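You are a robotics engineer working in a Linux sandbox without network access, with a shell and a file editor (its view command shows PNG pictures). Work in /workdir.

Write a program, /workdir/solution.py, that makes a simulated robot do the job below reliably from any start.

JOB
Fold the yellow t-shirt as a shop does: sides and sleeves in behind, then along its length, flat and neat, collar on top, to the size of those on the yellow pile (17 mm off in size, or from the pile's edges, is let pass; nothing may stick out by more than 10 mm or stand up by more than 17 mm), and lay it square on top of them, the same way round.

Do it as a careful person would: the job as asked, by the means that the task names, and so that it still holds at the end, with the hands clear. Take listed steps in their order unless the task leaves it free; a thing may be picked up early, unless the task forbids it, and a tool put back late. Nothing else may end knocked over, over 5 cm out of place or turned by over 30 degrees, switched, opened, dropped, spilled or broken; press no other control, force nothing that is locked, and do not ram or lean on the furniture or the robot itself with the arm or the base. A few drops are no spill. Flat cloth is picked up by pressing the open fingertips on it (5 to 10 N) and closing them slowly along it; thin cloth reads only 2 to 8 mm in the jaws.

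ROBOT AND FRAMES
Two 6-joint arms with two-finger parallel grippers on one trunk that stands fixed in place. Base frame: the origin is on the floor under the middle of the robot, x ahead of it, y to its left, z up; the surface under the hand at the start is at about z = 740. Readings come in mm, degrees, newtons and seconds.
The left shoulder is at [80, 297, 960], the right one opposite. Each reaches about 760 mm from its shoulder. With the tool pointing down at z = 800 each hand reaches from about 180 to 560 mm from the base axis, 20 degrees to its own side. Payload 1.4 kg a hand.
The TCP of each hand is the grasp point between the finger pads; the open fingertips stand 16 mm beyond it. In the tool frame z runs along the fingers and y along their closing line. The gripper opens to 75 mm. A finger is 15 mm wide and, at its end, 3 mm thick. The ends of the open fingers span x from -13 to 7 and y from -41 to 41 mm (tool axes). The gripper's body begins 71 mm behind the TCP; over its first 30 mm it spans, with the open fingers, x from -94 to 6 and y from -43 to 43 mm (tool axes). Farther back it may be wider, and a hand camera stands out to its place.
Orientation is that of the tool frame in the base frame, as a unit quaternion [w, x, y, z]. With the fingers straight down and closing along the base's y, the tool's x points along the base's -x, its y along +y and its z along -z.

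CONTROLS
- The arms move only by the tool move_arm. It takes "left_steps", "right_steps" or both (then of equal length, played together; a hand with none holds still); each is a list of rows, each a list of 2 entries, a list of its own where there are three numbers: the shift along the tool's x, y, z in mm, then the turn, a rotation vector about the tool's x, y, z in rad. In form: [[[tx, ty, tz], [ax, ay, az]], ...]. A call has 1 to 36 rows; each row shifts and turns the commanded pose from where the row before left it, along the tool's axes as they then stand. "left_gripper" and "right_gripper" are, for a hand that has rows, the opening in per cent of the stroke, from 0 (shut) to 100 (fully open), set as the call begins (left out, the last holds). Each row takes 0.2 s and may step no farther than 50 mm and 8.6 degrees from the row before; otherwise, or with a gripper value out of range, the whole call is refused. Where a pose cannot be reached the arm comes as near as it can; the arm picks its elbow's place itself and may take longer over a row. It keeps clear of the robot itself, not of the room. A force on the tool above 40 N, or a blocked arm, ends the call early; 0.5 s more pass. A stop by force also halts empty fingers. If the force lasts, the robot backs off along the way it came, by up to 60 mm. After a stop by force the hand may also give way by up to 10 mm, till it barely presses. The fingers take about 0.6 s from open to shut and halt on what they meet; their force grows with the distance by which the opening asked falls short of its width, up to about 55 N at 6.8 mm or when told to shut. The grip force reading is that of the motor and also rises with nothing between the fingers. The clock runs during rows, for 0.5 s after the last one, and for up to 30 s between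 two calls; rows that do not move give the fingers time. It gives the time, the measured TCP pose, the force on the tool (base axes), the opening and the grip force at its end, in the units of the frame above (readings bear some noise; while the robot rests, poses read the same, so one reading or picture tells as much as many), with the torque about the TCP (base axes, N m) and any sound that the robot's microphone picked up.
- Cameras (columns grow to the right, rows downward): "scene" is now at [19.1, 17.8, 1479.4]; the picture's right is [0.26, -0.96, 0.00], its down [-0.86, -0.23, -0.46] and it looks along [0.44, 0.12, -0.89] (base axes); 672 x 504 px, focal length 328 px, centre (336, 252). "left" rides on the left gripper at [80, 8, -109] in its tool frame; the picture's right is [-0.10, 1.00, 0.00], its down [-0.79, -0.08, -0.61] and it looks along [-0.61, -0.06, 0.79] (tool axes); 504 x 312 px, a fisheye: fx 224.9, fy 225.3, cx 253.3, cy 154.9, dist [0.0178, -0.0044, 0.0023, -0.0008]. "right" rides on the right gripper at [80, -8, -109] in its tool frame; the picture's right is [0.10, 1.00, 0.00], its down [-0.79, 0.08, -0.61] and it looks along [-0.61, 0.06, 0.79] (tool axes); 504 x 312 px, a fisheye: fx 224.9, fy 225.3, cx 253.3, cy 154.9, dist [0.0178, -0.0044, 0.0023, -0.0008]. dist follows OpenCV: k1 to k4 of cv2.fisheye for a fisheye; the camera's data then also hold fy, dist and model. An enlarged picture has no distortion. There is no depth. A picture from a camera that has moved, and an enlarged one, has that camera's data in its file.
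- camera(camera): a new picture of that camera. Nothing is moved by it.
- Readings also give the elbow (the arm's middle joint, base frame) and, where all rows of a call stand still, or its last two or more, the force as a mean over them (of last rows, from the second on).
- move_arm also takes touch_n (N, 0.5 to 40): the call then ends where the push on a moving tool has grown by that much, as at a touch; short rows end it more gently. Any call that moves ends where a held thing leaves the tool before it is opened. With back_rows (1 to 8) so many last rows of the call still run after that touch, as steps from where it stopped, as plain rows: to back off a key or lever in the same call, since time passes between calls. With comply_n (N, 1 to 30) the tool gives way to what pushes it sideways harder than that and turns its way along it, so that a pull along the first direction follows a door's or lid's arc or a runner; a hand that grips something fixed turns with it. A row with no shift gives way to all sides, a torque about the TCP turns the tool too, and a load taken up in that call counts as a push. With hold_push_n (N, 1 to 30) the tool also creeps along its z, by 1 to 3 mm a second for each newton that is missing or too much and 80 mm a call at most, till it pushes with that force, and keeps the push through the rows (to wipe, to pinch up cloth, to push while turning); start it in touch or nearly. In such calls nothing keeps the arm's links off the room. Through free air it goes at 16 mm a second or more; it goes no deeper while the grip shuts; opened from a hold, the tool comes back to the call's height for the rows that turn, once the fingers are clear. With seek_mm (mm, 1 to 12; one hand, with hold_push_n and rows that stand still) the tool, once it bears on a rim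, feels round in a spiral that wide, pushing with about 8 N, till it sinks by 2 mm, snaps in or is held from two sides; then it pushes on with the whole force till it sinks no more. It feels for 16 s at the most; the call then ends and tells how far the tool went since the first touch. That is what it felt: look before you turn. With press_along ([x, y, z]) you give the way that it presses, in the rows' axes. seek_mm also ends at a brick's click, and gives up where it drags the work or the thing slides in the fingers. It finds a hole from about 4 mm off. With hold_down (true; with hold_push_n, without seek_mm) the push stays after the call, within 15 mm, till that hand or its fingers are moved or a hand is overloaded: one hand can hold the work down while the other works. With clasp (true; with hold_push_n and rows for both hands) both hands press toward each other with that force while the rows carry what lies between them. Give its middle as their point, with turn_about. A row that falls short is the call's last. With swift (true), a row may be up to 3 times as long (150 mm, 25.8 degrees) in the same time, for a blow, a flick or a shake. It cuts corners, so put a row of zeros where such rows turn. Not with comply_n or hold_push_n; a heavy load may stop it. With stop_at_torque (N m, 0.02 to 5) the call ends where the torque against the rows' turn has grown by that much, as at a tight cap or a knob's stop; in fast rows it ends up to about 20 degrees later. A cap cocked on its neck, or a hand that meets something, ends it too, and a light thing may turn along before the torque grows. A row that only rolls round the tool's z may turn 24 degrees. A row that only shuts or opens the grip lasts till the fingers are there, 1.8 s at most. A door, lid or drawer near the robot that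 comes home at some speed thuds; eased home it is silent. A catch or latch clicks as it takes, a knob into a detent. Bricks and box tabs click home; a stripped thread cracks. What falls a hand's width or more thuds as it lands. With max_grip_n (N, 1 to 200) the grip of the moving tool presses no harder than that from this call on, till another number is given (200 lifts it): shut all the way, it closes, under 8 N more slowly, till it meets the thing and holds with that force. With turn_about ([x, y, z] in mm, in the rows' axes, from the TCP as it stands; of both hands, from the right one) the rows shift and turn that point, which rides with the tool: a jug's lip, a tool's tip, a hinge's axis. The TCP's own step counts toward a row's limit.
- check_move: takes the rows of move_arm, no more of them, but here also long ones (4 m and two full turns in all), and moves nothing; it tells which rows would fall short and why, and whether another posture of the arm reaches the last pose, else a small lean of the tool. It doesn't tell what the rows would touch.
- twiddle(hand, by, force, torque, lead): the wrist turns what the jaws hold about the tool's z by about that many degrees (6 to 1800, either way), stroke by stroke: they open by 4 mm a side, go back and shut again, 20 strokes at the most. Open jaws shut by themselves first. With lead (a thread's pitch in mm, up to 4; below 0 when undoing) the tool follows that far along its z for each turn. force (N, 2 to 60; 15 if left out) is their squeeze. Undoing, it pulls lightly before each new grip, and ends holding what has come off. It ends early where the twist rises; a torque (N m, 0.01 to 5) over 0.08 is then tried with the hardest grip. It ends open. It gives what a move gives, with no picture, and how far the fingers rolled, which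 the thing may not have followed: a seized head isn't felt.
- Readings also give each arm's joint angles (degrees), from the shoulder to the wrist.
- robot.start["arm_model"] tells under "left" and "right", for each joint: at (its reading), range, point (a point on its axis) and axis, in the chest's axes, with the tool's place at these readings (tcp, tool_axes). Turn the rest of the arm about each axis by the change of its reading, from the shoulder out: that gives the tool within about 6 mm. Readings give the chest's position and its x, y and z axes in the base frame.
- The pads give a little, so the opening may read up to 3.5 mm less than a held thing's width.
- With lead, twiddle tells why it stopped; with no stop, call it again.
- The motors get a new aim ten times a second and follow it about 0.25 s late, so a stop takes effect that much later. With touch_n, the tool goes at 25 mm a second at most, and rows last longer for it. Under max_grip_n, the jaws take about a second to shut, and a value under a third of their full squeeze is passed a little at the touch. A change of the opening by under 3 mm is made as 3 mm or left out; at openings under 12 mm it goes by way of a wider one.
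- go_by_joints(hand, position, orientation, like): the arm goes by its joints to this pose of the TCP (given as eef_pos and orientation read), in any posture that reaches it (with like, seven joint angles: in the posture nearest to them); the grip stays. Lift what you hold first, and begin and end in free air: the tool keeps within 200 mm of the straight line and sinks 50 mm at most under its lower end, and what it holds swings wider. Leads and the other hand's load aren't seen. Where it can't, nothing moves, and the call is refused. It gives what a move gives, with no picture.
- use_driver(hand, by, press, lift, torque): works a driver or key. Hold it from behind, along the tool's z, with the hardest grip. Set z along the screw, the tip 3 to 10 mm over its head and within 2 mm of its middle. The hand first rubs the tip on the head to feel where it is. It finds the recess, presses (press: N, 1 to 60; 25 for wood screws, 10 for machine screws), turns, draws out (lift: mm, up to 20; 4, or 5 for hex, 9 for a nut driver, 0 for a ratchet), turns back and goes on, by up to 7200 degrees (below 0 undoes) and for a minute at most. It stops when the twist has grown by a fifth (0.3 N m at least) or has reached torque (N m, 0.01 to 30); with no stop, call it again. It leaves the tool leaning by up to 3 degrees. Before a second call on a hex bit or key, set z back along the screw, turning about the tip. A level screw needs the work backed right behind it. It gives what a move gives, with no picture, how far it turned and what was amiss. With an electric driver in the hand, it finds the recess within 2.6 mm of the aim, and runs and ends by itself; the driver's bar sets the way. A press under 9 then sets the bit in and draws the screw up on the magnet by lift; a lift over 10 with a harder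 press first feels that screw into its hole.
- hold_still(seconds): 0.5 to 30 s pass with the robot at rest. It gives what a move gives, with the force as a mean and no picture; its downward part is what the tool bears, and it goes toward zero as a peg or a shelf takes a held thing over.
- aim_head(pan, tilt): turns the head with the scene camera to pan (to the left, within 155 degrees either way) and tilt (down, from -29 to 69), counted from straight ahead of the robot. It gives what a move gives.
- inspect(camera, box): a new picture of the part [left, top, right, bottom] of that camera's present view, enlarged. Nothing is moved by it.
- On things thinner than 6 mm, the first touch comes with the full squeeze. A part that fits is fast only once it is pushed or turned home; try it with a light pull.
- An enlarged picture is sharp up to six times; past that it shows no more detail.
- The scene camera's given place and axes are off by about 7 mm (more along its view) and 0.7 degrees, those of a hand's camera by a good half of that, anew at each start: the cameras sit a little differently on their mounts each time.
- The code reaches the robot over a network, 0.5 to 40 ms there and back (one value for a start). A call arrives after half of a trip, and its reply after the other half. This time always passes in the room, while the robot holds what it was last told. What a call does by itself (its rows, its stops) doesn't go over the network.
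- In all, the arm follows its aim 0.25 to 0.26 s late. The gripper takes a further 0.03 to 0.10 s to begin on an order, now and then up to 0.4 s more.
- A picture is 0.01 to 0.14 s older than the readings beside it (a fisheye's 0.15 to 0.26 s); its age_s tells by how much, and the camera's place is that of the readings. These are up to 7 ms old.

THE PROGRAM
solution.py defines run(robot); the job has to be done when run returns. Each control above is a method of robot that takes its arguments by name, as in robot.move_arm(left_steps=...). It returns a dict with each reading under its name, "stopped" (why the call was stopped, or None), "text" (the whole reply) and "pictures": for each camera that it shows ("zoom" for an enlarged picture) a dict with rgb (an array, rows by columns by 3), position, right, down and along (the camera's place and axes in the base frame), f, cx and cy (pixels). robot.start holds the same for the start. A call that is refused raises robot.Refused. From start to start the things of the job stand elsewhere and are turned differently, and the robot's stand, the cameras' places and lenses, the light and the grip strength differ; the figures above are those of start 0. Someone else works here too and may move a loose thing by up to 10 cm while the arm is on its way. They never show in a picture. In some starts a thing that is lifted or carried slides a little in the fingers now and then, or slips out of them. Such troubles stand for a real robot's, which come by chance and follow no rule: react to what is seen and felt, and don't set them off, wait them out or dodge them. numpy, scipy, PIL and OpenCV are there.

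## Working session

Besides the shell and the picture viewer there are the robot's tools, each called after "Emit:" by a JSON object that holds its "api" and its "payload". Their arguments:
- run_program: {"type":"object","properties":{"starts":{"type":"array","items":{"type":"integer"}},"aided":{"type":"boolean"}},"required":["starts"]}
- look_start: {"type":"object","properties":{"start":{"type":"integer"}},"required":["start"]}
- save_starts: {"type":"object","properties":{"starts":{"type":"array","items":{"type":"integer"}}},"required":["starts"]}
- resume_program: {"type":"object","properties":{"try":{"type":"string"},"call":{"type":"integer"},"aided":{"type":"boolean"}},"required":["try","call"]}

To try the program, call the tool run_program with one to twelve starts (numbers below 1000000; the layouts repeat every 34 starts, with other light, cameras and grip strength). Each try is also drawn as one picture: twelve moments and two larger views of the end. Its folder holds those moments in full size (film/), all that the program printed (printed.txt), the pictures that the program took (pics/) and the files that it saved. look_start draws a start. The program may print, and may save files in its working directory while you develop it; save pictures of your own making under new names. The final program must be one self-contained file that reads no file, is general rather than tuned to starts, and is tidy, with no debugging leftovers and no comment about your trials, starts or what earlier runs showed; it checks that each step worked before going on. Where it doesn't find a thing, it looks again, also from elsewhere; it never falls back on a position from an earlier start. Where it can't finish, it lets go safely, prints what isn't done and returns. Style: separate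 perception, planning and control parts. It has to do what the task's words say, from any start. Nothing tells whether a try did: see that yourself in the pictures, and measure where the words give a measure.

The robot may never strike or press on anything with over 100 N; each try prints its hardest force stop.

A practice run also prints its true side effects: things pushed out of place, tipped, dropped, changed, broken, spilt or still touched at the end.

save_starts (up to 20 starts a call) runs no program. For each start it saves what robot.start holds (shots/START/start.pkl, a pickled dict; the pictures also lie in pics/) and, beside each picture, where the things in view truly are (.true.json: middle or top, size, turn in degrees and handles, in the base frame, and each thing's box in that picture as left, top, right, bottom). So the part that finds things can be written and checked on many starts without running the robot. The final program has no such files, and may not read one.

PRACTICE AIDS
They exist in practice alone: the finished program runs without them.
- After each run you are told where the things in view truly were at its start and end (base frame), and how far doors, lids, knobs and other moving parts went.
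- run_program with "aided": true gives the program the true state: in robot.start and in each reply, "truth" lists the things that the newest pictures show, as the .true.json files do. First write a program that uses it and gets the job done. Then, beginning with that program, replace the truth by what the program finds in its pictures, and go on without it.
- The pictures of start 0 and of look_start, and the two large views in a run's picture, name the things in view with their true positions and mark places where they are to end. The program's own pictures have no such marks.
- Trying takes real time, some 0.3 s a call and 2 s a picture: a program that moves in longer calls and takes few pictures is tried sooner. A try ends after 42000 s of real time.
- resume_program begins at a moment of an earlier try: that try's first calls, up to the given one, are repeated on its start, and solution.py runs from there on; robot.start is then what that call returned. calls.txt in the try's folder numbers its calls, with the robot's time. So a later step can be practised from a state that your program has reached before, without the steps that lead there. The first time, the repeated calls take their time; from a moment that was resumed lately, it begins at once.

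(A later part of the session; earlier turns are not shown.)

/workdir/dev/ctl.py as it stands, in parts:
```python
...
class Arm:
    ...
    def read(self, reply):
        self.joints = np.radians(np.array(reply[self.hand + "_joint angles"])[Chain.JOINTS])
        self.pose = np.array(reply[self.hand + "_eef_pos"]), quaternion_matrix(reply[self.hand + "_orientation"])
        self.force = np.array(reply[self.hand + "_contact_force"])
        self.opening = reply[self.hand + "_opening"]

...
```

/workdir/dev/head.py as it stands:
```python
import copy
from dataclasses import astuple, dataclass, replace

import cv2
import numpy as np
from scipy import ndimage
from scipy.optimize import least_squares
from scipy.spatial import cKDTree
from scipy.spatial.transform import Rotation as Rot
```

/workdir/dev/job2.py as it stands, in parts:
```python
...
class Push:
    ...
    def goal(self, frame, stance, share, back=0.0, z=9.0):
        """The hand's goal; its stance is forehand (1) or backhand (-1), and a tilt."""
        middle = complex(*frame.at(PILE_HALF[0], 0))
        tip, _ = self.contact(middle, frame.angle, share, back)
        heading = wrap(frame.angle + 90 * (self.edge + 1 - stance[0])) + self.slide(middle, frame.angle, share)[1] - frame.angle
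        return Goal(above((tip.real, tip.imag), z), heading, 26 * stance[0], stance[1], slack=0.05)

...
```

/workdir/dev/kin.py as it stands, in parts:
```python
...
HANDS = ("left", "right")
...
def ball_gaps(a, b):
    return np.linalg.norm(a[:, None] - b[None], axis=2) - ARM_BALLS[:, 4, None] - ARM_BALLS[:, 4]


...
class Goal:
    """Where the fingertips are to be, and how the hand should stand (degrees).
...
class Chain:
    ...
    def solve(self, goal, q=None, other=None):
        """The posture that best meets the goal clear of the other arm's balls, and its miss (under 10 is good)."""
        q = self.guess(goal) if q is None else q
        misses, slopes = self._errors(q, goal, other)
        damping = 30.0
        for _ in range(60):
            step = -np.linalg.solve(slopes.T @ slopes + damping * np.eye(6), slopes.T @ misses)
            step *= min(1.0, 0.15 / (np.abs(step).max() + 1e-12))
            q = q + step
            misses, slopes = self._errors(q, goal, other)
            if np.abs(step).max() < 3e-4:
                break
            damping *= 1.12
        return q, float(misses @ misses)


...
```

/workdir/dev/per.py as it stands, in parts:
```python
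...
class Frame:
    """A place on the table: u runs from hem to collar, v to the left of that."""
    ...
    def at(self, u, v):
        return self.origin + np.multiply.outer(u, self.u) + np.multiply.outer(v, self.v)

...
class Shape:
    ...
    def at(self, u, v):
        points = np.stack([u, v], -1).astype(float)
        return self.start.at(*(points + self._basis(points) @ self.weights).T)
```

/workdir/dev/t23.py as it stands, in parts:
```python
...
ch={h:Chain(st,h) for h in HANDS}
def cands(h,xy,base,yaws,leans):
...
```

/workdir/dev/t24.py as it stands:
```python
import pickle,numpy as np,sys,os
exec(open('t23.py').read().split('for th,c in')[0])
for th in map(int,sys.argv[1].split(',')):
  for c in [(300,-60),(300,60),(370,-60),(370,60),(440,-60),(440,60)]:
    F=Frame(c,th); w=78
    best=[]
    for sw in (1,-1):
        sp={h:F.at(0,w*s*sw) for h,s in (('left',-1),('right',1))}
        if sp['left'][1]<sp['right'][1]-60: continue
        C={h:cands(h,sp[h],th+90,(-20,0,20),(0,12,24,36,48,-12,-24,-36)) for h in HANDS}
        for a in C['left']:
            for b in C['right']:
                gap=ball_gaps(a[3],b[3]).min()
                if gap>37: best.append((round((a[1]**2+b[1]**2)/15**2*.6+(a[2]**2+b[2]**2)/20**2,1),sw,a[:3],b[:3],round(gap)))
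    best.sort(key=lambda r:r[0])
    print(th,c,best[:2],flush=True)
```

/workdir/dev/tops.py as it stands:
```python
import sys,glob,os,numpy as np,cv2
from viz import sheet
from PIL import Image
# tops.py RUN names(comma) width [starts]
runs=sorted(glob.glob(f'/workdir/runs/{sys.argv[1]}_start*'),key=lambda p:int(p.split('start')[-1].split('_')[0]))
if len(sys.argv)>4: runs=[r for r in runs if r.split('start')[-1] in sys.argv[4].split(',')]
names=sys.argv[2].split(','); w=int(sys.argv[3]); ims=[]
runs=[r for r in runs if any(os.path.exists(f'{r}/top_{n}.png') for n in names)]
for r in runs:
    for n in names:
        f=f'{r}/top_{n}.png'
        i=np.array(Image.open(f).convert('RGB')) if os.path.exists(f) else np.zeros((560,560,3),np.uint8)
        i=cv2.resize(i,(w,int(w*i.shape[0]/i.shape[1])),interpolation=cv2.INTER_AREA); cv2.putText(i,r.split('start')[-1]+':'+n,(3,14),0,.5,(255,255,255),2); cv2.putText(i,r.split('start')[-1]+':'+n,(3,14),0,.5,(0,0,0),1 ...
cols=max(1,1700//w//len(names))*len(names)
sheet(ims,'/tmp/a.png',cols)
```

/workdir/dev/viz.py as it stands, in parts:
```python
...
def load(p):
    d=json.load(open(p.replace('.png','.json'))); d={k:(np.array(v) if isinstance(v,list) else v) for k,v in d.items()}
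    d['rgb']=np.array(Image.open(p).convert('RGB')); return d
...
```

```bash
cd /workdir; ls runs | tr '\n' ' '; cd dev; python tops.py 013 2,3 200
```

```text
002_start1 004_start0 005_start0 006_start25 006_start26 006_start33 007_start0 007_start1 007_start2 007_start3 007_start4 007_start6 007_start7 007_start8 008_start1 008_start105 008_start142 008_start181 008_start227 008_start242 008_start303 008_start334 008_start347 008_start407 008_start43 008_start80 009_start0 009_start1 009_start2 010_start0 010_start115 010_start162 010_start190 010_start209 010_start256 010_start296 010_start316 010_start342 010_start404 010_start61 010_start85 011_start0 011_start113 011_start150 011_start187 011_start224 011_start261 011_start298 011_start335 011_start371 011_start376 011_start39 011_start76 012_start0 012_start12 012_start13 012_start16 012_start20 012_start30 012_start5 012_start6 013_start0 013_start113 013_start150 013_start187 013_start225 013_start261 013_start299 013_start336 013_start372 013_start376 013_start39 013_start76 014_start114 014_start151 014_start191 014_start2 014_start227 014_start264 014_start301 014_start314 014_start343 014_start38 014_start387 014_start75 015_start0 015_start120 015_start157 015_start196 015_start209 015_start251 015_start302 015_start308 015_start351 015_start390 015_start43 015_start91 016_start76 017_start113 
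```

View /tmp/a.png

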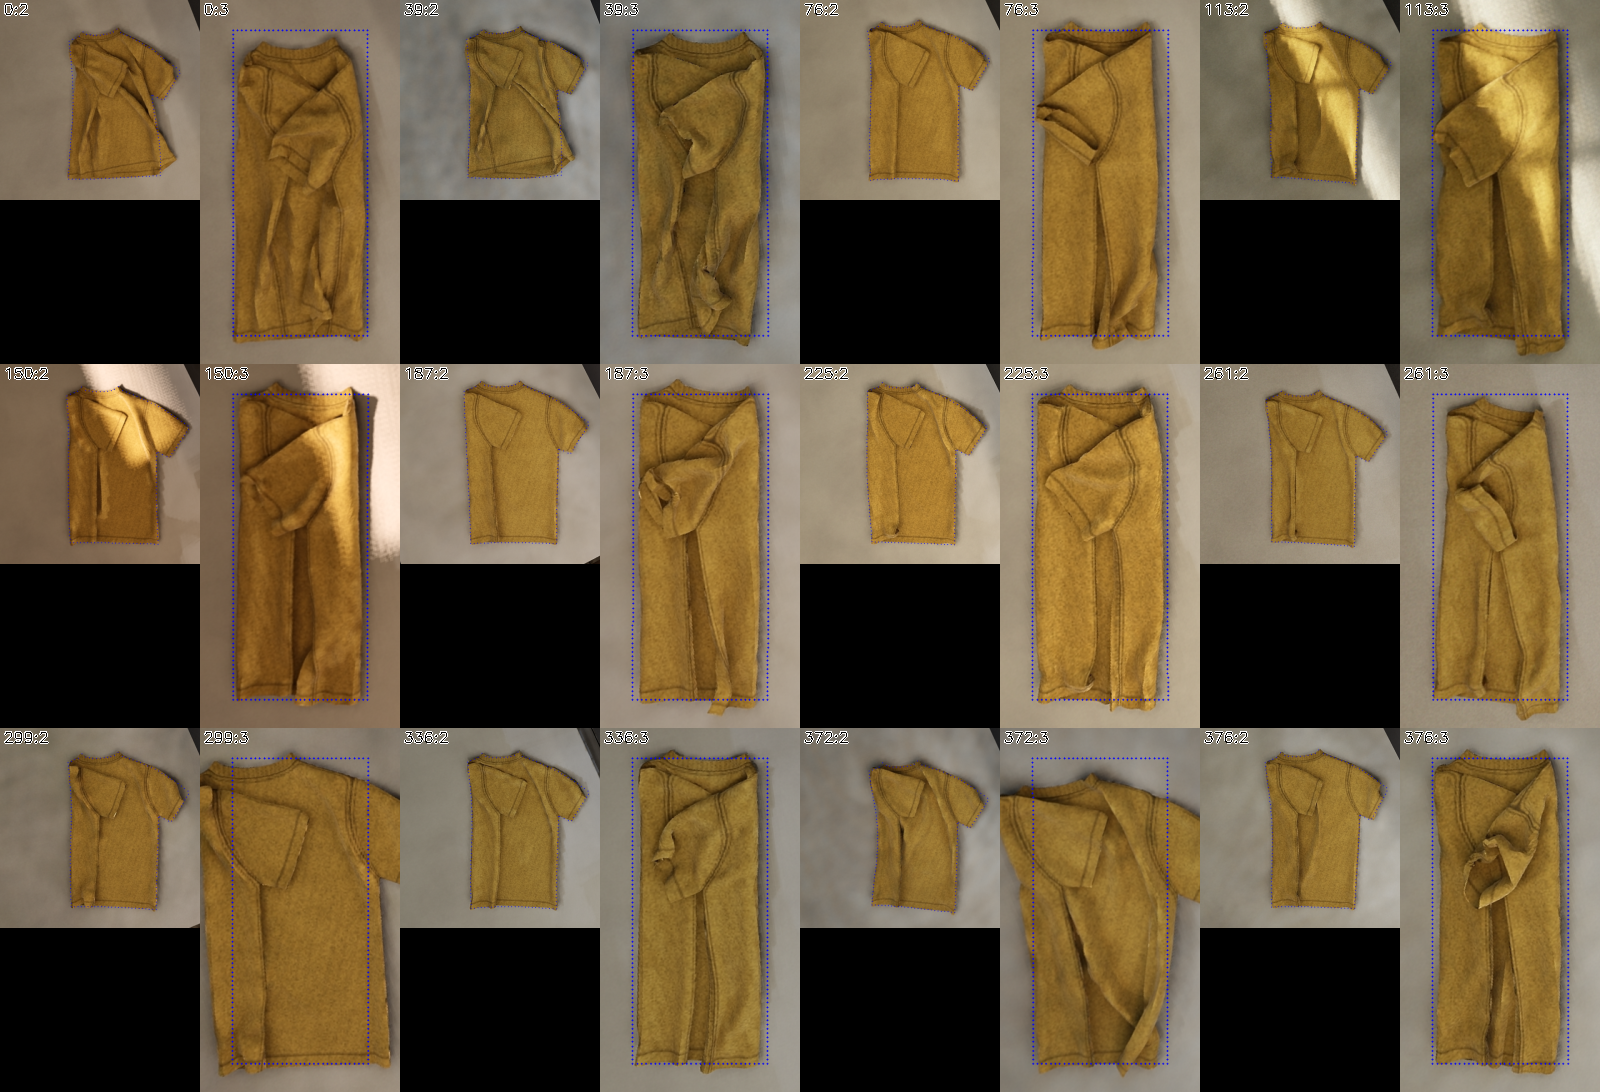

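```bash
cd /workdir; for s in 76 113 150 187 225 336; do echo == $s; grep -E "far edge|^3:|^2:|got " runs/013_start$s/log.txt | cut -c1-250; done; grep -E "TRUTH" runs/011_start76/log.txt | cut -c1-400 | tail -8; cat dev/p8.py | head -40
```

```text
== 76
2: shift [-5.1 16.1] 0.4 share 0.99 strain 0.8
  far edge [86. 86. 86. 84. 84. 84. 82. 80. 85. 90.]
  got {'left': array([   9.5, -142.7]), 'right': array([ 324.1, -240.2])}
3: shift [-4.  -6.7] -0.4 left [80. 79. 78. 78. 78. 77. 75. 86. 74. 77.] right [-76. -78. -80. -76. -80. -81. -79. -76. -72. -72.] length 438.0 corners [432. -56. 426.  57.]
  got {'left': array([423.8, -62.4]), 'right': array([403. ,  61.7])}
== 113
2: shift [-14.6  17. ] -1.8 share 0.97 strain 0.5
  far edge [ 82.  77.  85.  84.  81.  82.  88.  90.  95. 103.]
  got {'left': array([   2.9, -131.8]), 'right': array([ 307.9, -246.2])}
3: shift [  3.5 -14.2] 2.3 left [85. 79. 87. 86. 84. 77. 83. 78. 81. 85.] right [-86. -85. -86. -84. -84. -83. -82. -84. -81. -81.] length 435.0 corners [423.  -64.  417.5  67.5]
  got {'left': array([412.1, -41.8]), 'right': array([388.9,  72.6])}
== 150
2: shift [-1.9 21.9] -1.0 share 1.00 strain 0.4
  far edge [84. 88. 89. 89. 90. 89. 87. 84. 92. 94.]
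  got {'left': array([  12.4, -136.5]), 'right': array([ 317.2, -246.6])}
3: shift [ 3.  -9.8] 6.2 left [85. 87. 86. 86. 84. 83. 81. 81. 82. 84.] right [-84. -84. -87. -86. -86. -83. -83. -81. -82. -77.] length 441.0 corners [435.5 -63.5 425.   65.5]
  got {'left': array([423.3, -48.2]), 'right': array([397.6,  73.3])}
== 187
2: shift [-5.9 32.4] -3.2 share 0.99 strain 0.5
  far edge [ 84.  85.  86.  86.  91.  93.  94.  95.  99. 102.]
  got {'left': array([  11.5, -136.2]), 'right': array([ 318.8, -239.5])}
3: shift [-1.   9.7] 0.7 left [81. 80. 80. 80. 83. 84. 82. 81. 82. 82.] right [-78. -80. -81. -83. -83. -82. -82. -83. -83. -80.] length 446.0 corners [435. -65. 430.  65.]
  got {'left': array([424.2, -43.3]), 'right': array([413.5,  61.1])}
== 225
2: shift [-9.2 26.9] -1.7 share 1.00 strain 0.6
  far edge [80. 83. 86. 91. 93. 94. 93. 92. 90. 93.]
  got {'left': array([   8.6, -124.2]), 'right': array([ 320.5, -236.9])}
3: shift [4.  3.6] -1.9 left [84. 84. 86. 88. 88. 89. 86. 86. 85. 84.] right [-78. -80. -86. -89. -89. -87. -86. -87. -84. -76.] length 438.54999999999995 corners [436. -63. 426.  68.]
  got {'left': array([428.4, -36.6]), 'right': array([409.4,  65.2])}
== 336
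2: shift [-5.  22.5] 0.5 share 0.98 strain 0.6
  far edge [83. 84. 82. 82. 80. 78. 79. 81. 86. 91.]
  got {'left': array([  10.2, -134.5]), 'right': array([ 310.6, -227.1])}
3: shift [  3.5 -21.4] 5.8 left [86. 85. 85. 84. 83. 81. 81. 80. 81. 83.] right [-82. -84. -85. -85. -83. -81. -81. -82. -82. -80.] length 436.0 corners [433. -63. 425.  66.]
  got {'left': array([426. , -46.7]), 'right': array([397.4,  77.5])}
  TRUTH {'centre': [493, 77, 750], 'corners': [[385, 279, 749], [496, -129, 748], [605, -88, 753], [485, 305, 745]], 'top_z': 781, 'own_corners': [[399, 268, 757], [418, 278, 746], [494, -54, 760], [538, 9, 754]], 'lies_open': 0.38, 'neck': [528, -116, 742]}
  TRUTH {'centre': [483, 139, 801], 'corners': [[387, 272, 749], [494, 22, 884], [523, 19, 904], [486, 299, 745]], 'top_z': 936, 'own_corners': [[400, 260, 758], [420, 271, 746], [479, 102, 872], [487, 150, 823]], 'lies_open': 0.21, 'neck': [482, 34, 893]}
  TRUTH {'centre': [462, 215, 762], 'corners': [[392, 289, 746], [420, 116, 766], [549, 140, 752], [496, 313, 753]], 'top_z': 815, 'own_corners': [[406, 282, 749], [426, 288, 743], [433, 251, 768], [462, 245, 749]], 'lies_open': 0.17, 'neck': [403, 226, 790]}
  TRUTH {'centre': [464, 211, 762], 'corners': [[369, 284, 745], [421, 111, 762], [552, 135, 749], [501, 308, 754]], 'top_z': 814, 'own_corners': [[411, 281, 754], [430, 284, 745], [436, 245, 776], [466, 241, 751]], 'lies_open': 0.19, 'neck': [376, 265, 757]}
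  TRUTH {'centre': [534, -126, 768], 'corners': [[430, -157, 771], [538, -220, 799], [635, -98, 753], [534, -7, 743]], 'top_z': 816, 'own_corners': [[556, -42, 754], [571, -55, 745], [542, -83, 775], [559, -113, 749]], 'lies_open': 0.18, 'neck': [522, -25, 753]}
  TRUTH {'centre': [426, -244, 786], 'corners': [[324, -216, 768], [371, -329, 809], [523, -279, 783], [494, -151, 742]], 'top_z': 830, 'own_corners': [[493, -197, 752], [496, -221, 748], [456, -210, 785], [454, -246, 783]], 'lies_open': 0.17, 'neck': [472, -155, 752]}
  TRUTH {'centre': [325, -351, 799], 'corners': [[235, -294, 779], [255, -423, 793], [412, -406, 789], [413, -271, 783]], 'top_z': 846, 'own_corners': [[404, -309, 794], [402, -332, 787], [360, -327, 818], [351, -362, 791]], 'lies_open': 0.18, 'neck': [392, -269, 796]}
  TRUTH {'centre': [336, -342, 796], 'corners': [[260, -278, 766], [265, -413, 762], [422, -399, 789], [426, -264, 783]], 'top_z': 844, 'own_corners': [[417, -302, 794], [414, -325, 787], [371, -320, 818], [363, -354, 791]], 'lies_open': 0.18, 'neck': [404, -258, 799]}

def run(robot):
    J = Job(robot); m = J.m
    view = J.look(); F, share = find_flat_shirt(view)
    top = max((t for t in J.truth if "own_corners" not in t and "shirt" in t["name"]), key=lambda t: t["centre"][2])
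    Q = Frame(np.array(top["centre"][:2]) - 114.5 * direction(top["yaw"] + 90), top["yaw"] + 90); note(f"pile {Q.origin} {Q.angle}")
    def shape_of(F, outline, name):
        view = J.look(rect(F, -60, 500, 300)); mask = view.blob(rect(F, 0, 400))
        s = Shape(view.contour(mask), F, outline)
        note(f"{name}: shift {F.local(s.frame.origin)} {s.frame.angle - F.angle:.1f} share {s.share:.2f} strain {s.strain:.1f}")
        keep(name, view, s.frame, [s.at(*along_outline(outline, 10).T)])
        return s, mask, view.grid.distance(mask)
    s, mask, field = shape_of(F, OUTLINE, "0")
    T = centred(475, 160, -68)
    J.turn(s, T, field)
    s, mask, field = shape_of(T, OUTLINE, "1")
    hem, shoulder = [82, 88][VAR % 2], 97
    G = centred(465, 85, -73)
    J.flip(s, G, hem, shoulder, field)
    s, mask, field = shape_of(G, half_outline(hem, shoulder), "2")
    F = s.frame
    u, v = side_edge(J.view, mask, F, 1, (10, 400)); line = line_fit(u, v); note(f"  far edge {v[::43]}")
    J.fold_over(s, lambda u: np.polyval(line, u) - np.interp(u, (0, 400), (2 * hem * 0.96, 190)), ["across", "along"][VAR // 2 % 2], field)
    view = J.look(rect(F, -60, 500, 300), 748); mask = view.blob(rect(F, 0, 400))
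    F3 = square_up(view, mask, F, 440)
    (ul, vl), (ur, vr) = side_edge(view, mask, F3, 1, (10, 400)), side_edge(view, mask, F3, -1, (10, 400))
    collar = np.percentile(end_edge(view, mask, F3, 1, (-70, 70))[1], 95)
    note(f"3: shift {F.local(F3.origin)} {F3.angle - F.angle:.1f} left {vl[::43]} right {vr[::43]} collar {collar}")
    keep("3", view, F3, [rect(F3, 0, 418)])
    K = J.fold_length(F3, collar, np.median((vl - vr)[-40:]), [(30, 90), (30, 180), "one"][VAR % 3], view.grid.distance(mask))
    view = J.look(rect(K, -100, 350, 220), 754); mask = view.blob(rect(K, 0, 200))
    K2, length, width = fit_box(view, mask, K)
    note(f"4: shift {K.local(K2.origin)} {K2.angle - K.angle:.1f} size {length:.0f} {width:.0f}")
    keep("4", view, K2, [rect(K2, 0, 229)], z=760, u=(-60, 300), v=(-180, 180))
    J.drag(K2, Q, view.grid.distance(mask), lift=[16, 35][VAR // 6 % 2])
    view = J.look(rect(Q, -100, 330, 200), 790)
    keep("5", view, Q, [rect(Q, 0, 229)], z=795, u=(-60, 300), v=(-180, 180))
    state(m, "end")
```

```bash
cd /workdir/dev; cat > t25.py <<'E'
import pickle,numpy as np,sys,os
exec(open('t23.py').read().split('for th,c in')[0])
for th in (-150,-165,-180):
  for c in [(270,0),(270,50),(300,20),(500,40),(500,100),(540,60)]:
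    F=Frame(c,th); w=76
    best=[]
    sp={h:F.at(0,w*s) for h,s in (('left',-1),('right',1))}
    C={h:cands(h,sp[h],th+90,(-12,0,12),(8,16,22,28,34)) for h in HANDS}
    for a in C['left']:
        for b in C['right']:
            gap=ball_gaps(a[3],b[3]).min()
            if gap>37: best.append((round((a[1]**2+b[1]**2)/15**2*.6+(a[2]**2+b[2]**2)/20**2,1),a[:3],b[:3],round(gap)))
    best.sort(key=lambda r:r[0])
    print(th,c,best[:2],flush=True)
E
python t25.py
```

```text
-150 (270, 0) []
-150 (270, 50) []
-150 (300, 20) []
-150 (500, 40) []
-150 (500, 100) []
-150 (540, 60) []
-165 (270, 0) []
-165 (270, 50) []
-165 (300, 20) []
-165 (500, 40) [(3.2, (-75, 0, 28), (105, 0, 22), 40), (3.5, (-75, 0, 16), (105, 0, 34), 42)]
-165 (500, 100) []
-165 (540, 60) []
-180 (270, 0) []
-180 (270, 50) []
-180 (300, 20) []
-180 (500, 40) [(3.2, (-90, 0, 28), (90, 0, 22), 42), (3.5, (-90, 0, 16), (90, 0, 34), 37)]
-180 (500, 100) [(3.5, (-90, 0, 16), (90, 0, 34), 43), (3.8, (-102, -12, 8), (78, -12, 34), 37)]
-180 (540, 60) [(3.5, (-90, 0, 16), (90, 0, 34), 50), (3.8, (-102, -12, 8), (78, -12, 34), 41)]
```

```bash
cd /workdir/dev; cat > t25.py <<'E'
import pickle,numpy as np,sys,os
exec(open('t23.py').read().split('for th,c in')[0])
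for th in (-165,-180):
  for c in [(270,0),(270,50),(300,0),(340,0),(380,0)]:
    F=Frame(c,th); w=78
    best=[]
    sp={h:F.at(0,w*s) for h,s in (('left',-1),('right',1))}
    C={h:cands(h,sp[h],th+90,(-12,0,12),(8,16,22,28,34,40)) for h in HANDS}
    for a in C['left']:
        for b in C['right']:
            g=ball_gaps(a[3],b[3]); gap=g.min()
            best.append((round((a[1]**2+b[1]**2)/15**2*.6+(a[2]**2+b[2]**2)/20**2+max(37-gap,0),1),a[:3],b[:3],round(gap),np.unravel_index(g.argmin(),g.shape)))
    best.sort(key=lambda r:r[0])
    print(th,c,len(C['left']),len(C['right']),best[:2],flush=True)
for lean in (0,14,28,36):
    g=Goal(np.array([270,78,742.]),-90,lean); q,m=ch['left'].solve(g); print(lean,np.degrees(q).round(),m,ch['left'].goal(q,-90))
E
python t25.py
```

```text
-165 (270, 0) 0 15 []
-165 (270, 50) 0 19 []
-165 (300, 0) 0 23 []
-165 (340, 0) 0 24 []
-165 (380, 0) 8 27 [(3.8, (-87, -12, 8), (93, -12, 34), 38, (np.int64(16), np.int64(15))), (3.8, (-87, -12, 34), (93, -12, 8), 38, (np.int64(15), np.int64(16)))]
-180 (270, 0) 0 0 []
-180 (270, 50) 0 6 []
-180 (300, 0) 6 6 [(5.6, (-102, -12, 28), (102, 12, 34), 42, (np.int64(15), np.int64(16))), (5.6, (-102, -12, 34), (102, 12, 28), 42, (np.int64(15), np.int64(16)))]
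-180 (340, 0) 13 13 [(3.2, (-90, 0, 22), (90, 0, 28), 38, (np.int64(15), np.int64(16))), (3.2, (-90, 0, 28), (90, 0, 22), 38, (np.int64(15), np.int64(16)))]
-180 (380, 0) 19 19 [(3.2, (-90, 0, 22), (90, 0, 28), 38, (np.int64(15), np.int64(16))), (3.2, (-90, 0, 28), (90, 0, 22), 38, (np.int64(15), np.int64(16)))]
0 [ 52.  35. 115.  33.  92. -38.] 0.03626033870064092 Goal(tip=array([270.00008237,  77.99982546, 742.00204474]), heading=np.float64(-89.9792595811345), lean=np.float64(-2.853228930560599), tilt=np.float64(-0.002596127843170945), slack=0.0, floor=740.0)
14 [ 49.  28. 124.  22.  85. -41.] 0.2003753686992723 Goal(tip=array([270.00018711,  77.99962836, 741.99785554]), heading=np.float64(-89.97087771221078), lean=np.float64(7.27380311358517), tilt=np.float64(-0.006098926651466098), slack=0.0, floor=740.0)
28 [ 45.  24. 132.  12.  78. -44.] 0.5636062055082963 Goal(tip=array([270.00029129,  77.99945603, 741.99812842]), heading=np.float64(-89.9831040589039), lean=np.float64(16.667956563349485), tilt=np.float64(-0.00991169674137818), slack=0.0, floor=740.0)
36 [ 43.  22. 136.   7.  74. -45.] 0.9297746686231518 Goal(tip=array([270.00035295,  77.99936453, 741.99850984]), heading=np.float64(-89.99904676064642), lean=np.float64(21.38080867422016), tilt=np.float64(-0.012308119469549942), slack=0.0, floor=740.0)
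```

```bash
cd /workdir/dev; cp kin.py kin1.py; sed -i 's/damping = 30.0/damping = 2.0/; s/damping \*= 1.12/damping *= 1.18/' kin.py; time python t25.py; cat > t26.py <<'E'
import pickle,numpy as np,sys,os,time
st=pickle.load(open('/workdir/shots/0/start.pkl','rb'))
res={}
for f in ('kin1.py','kin.py'):
    ns={}; exec(open('head.py').read()+open('per.py').read()+open(f).read(),ns)
    ch=ns['Chain'](st,'left'); rng=np.random.default_rng(0); out=[]; t=time.time()
    for i in range(400):
        g=ns['Goal'](np.array([rng.uniform(200,680),rng.uniform(-100,450),742+rng.choice([0,0,50,200])]),rng.uniform(-120,90),rng.uniform(0,35),slack=rng.choice([0,.5,1]))
        out.append(ch.solve(g)[1])
    res[f]=np.array(out); print(f,time.time()-t)
a,b=res.values(); print((b>a*1.2+1).sum(),(a>b*1.2+1).sum(),np.c_[a,b][b>a*1.2+1].round(1)[:20])
E
python t26.py
```

```text
-165 (270, 0) 11 21 [(np.float64(3.2), (-87, -12, 22), (93, -12, 22), 37, (np.int64(15), np.int64(16))), (3.2, (-75, 0, 22), (105, 0, 28), 43, (np.int64(16), np.int64(15)))]
-165 (270, 50) 7 19 [(np.float64(3.2), (-87, -12, 22), (93, -12, 22), 37, (np.int64(16), np.int64(15))), (3.2, (-75, 0, 22), (105, 0, 28), 43, (np.int64(15), np.int64(16)))]
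-165 (300, 0) 17 23 [(np.float64(3.2), (-87, -12, 22), (93, -12, 22), 37, (np.int64(15), np.int64(16))), (3.2, (-75, 0, 22), (105, 0, 28), 43, (np.int64(16), np.int64(15)))]
-165 (340, 0) 18 24 [(np.float64(3.2), (-87, -12, 22), (93, -12, 22), 37, (np.int64(15), np.int64(16))), (3.2, (-75, 0, 22), (105, 0, 28), 43, (np.int64(15), np.int64(16)))]
-165 (380, 0) 18 27 [(np.float64(3.2), (-87, -12, 22), (93, -12, 22), 37, (np.int64(15), np.int64(16))), (3.2, (-75, 0, 22), (105, 0, 28), 43, (np.int64(15), np.int64(16)))]
-180 (270, 0) 18 18 [(np.float64(3.2), (-102, -12, 22), (78, -12, 22), 37, (np.int64(16), np.int64(15))), (3.2, (-90, 0, 22), (90, 0, 28), 43, (np.int64(15), np.int64(16)))]
-180 (270, 50) 16 18 [(np.float64(3.2), (-102, -12, 22), (78, -12, 22), 37, (np.int64(16), np.int64(15))), (3.2, (-90, 0, 22), (90, 0, 28), 43, (np.int64(15), np.int64(16)))]
-180 (300, 0) 18 18 [(np.float64(3.2), (-102, -12, 22), (78, -12, 22), 37, (np.int64(15), np.int64(16))), (3.2, (-90, 0, 22), (90, 0, 28), 43, (np.int64(15), np.int64(16)))]
-180 (340, 0) 18 18 [(np.float64(3.2), (-102, -12, 22), (78, -12, 22), 37, (np.int64(16), np.int64(15))), (3.2, (-90, 0, 22), (90, 0, 28), 43, (np.int64(15), np.int64(16)))]
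-180 (380, 0) 19 19 [(np.float64(3.2), (-102, -12, 22), (78, -12, 22), 37, (np.int64(15), np.int64(16))), (3.2, (-90, 0, 22), (90, 0, 28), 43, (np.int64(15), np.int64(16)))]
0 [ 52.  33. 117.  30.  90. -38.] 4.930363595549726e-05 Goal(tip=array([270.00000058,  77.99999817, 742.00205093]), heading=np.float64(-89.99984693643694), lean=np.float64(-0.024014913441771462), tilt=np.float64(-2.10664757015855e-05), slack=0.0, floor=740.0)
14 [ 46.  25. 130.  15.  80. -43.] 4.641211821238576e-05 Goal(tip=array([270.00000058,  77.99999841, 741.99807426]), heading=np.float64(-89.9999195570164), lean=np.float64(13.965780310768885), tilt=np.float64(-2.9392505740520106e-05), slack=0.0, floor=740.0)
28 [ 40.  20. 141.   1.  69. -47.] 4.5882192999790146e-05 Goal(tip=array([270.00000039,  77.99999915, 741.99828105]), heading=np.float64(-90.00012224849456), lean=np.float64(27.945822419022956), tilt=np.float64(-4.493632835873742e-05), slack=0.0, floor=740.0)
36 [ 35.  20. 146.  -8.  61. -49.] 4.7327937003106096e-05 Goal(tip=array([270.0000007 ,  77.99999931, 741.99866803]), heading=np.float64(-90.00045324062285), lean=np.float64(35.92121996770033), tilt=np.float64(-6.605789750055559e-05), slack=0.0, floor=740.0)
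kin1.py 3.1539270877838135
kin.py 1.6688385009765625
0 8 []
real	0m2.459s
user	0m2.576s
sys	0m0.062s
```

```bash
cd /workdir/dev; python t23.py 2>&1 | sed 's/np.float64//g'; python t24.py -90,-105,-120,-135 | sed 's/np.float64//g'
```

```text
-90 (450, -60) [(4.5, (-165, 15, -30), (-15, -15, 20), 39), (4.5, (-165, 15, -30), (15, 15, 20), 42), (5.0, (-165, 15, -20), (30, 30, 20), 45)] no yaw []
-100 (440, -50) [(6.0, (-160, 30, -20), (20, 30, 10), 37), (6.2, (-160, 30, -30), (-25, -15, 20), 39), (6.2, (-160, 30, -30), (5, 15, 20), 40)] no yaw []
-100 (440, -90) [(4.5, (-175, 15, -30), (-25, -15, 20), 38), (4.5, (-175, 15, -30), (5, 15, 20), 41), (5.1, (-175, 15, -30), (-10, 0, 30), 38)] no yaw []
-115 (420, -20) [(3.7, (-40, -15, 30), (140, -15, 10), 38), (4.2, (-10, 15, 20), (-55, -30, -10), 47), (4.6, (-25, 0, 40), (140, -15, 0), 38)] no yaw []
-115 (420, -70) [(2.5, (-10, 15, 20), (-40, -15, -10), 40), (3.1, (-25, 0, 30), (-40, -15, -10), 41), (3.7, (-10, 15, 30), (-40, -15, -10), 49)] no yaw [(4.0, (-25, 0, 40), (-25, 0, 0), 44)]
-125 (400, -50) [(2.5, (-35, 0, 30), (-35, 0, -10), 54), (2.6, (-35, 0, 20), (-50, -15, -20), 48), (3.1, (-50, -15, 30), (-35, 0, -10), 39)] no yaw [(2.5, (-35, 0, 30), (-35, 0, -10), 54)]
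-125 (360, -60) [(1.9, (-35, 0, 20), (-50, -15, -10), 39), (2.0, (-35, 0, 20), (-35, 0, -20), 47), (2.6, (-50, -15, 20), (-35, 0, -20), 45)] no yaw [(2.0, (-35, 0, 20), (-35, 0, -20), 47)]
-140 (350, -60) [(2.0, (-50, 0, 20), (-50, 0, -20), 44), (2.5, (-50, 0, 30), (-50, 0, -10), 55), (2.6, (-65, -15, 20), (-50, 0, -20), 43)] no yaw [(2.0, (-50, 0, 20), (-50, 0, -20), 44)]
-90 (300, -60) []
-90 (300, 60) []
-90 (370, -60) []
-90 (370, 60) []
-90 (440, -60) [(5.0, 1, (-160, 20, -24), (-20, -20, 24), 42)]
-90 (440, 60) [(5.0, -1, (20, 20, 24), (160, -20, -24), 42)]
-105 (300, -60) []
-105 (300, 60) []
-105 (370, -60) [(3.9, 1, (-35, -20, 12), (-35, -20, -24), 47)]
-105 (370, 60) []
-105 (440, -60) [(5.4, 1, (5, 20, 36), (-35, -20, 0), 39), (6.8, 1, (-15, 0, 48), (-35, -20, 0), 42)]
-105 (440, 60) [(3.9, -1, (-35, -20, 24), (165, 0, -24), 40), (3.9, -1, (5, 20, 24), (165, 0, -24), 37)]
-120 (300, -60) []
-120 (300, 60) []
-120 (370, -60) [(3.9, 1, (-50, -20, 24), (-30, 0, -24), 62), (3.9, 1, (-50, -20, 24), (-10, 20, -12), 44)]
-120 (370, 60) [(4.7, 1, (-30, 0, 12), (-50, -20, -36), 51), (5.0, 1, (-50, -20, 24), (-50, -20, -24), 60)]
-120 (440, -60) [(2.9, 1, (-30, 0, 24), (-50, -20, -12), 44), (3.2, 1, (-30, 0, 36), (-30, 0, 0), 40)]
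-120 (440, 60) [(6.1, 1, (-30, 0, 48), (150, 0, -12), 50), (7.2, 1, (-50, -20, 48), (150, 0, -12), 38)]
-135 (300, -60) []
-135 (300, 60) []
-135 (370, -60) [(1.8, 1, (-45, 0, 24), (-45, 0, -12), 45), (2.9, 1, (-45, 0, 24), (-65, -20, -12), 46)]
-135 (370, 60) [(1.8, 1, (-45, 0, 24), (-45, 0, -12), 46), (2.9, 1, (-45, 0, 24), (-65, -20, -12), 46)]
-135 (440, -60) [(1.8, 1, (-45, 0, 24), (-45, 0, -12), 44), (2.9, 1, (-45, 0, 24), (-65, -20, -12), 46)]
-135 (440, 60) [(2.9, 1, (-45, 0, 24), (-65, -20, -12), 46), (3.9, 1, (-45, 0, 24), (-65, -20, -24), 70)]
```

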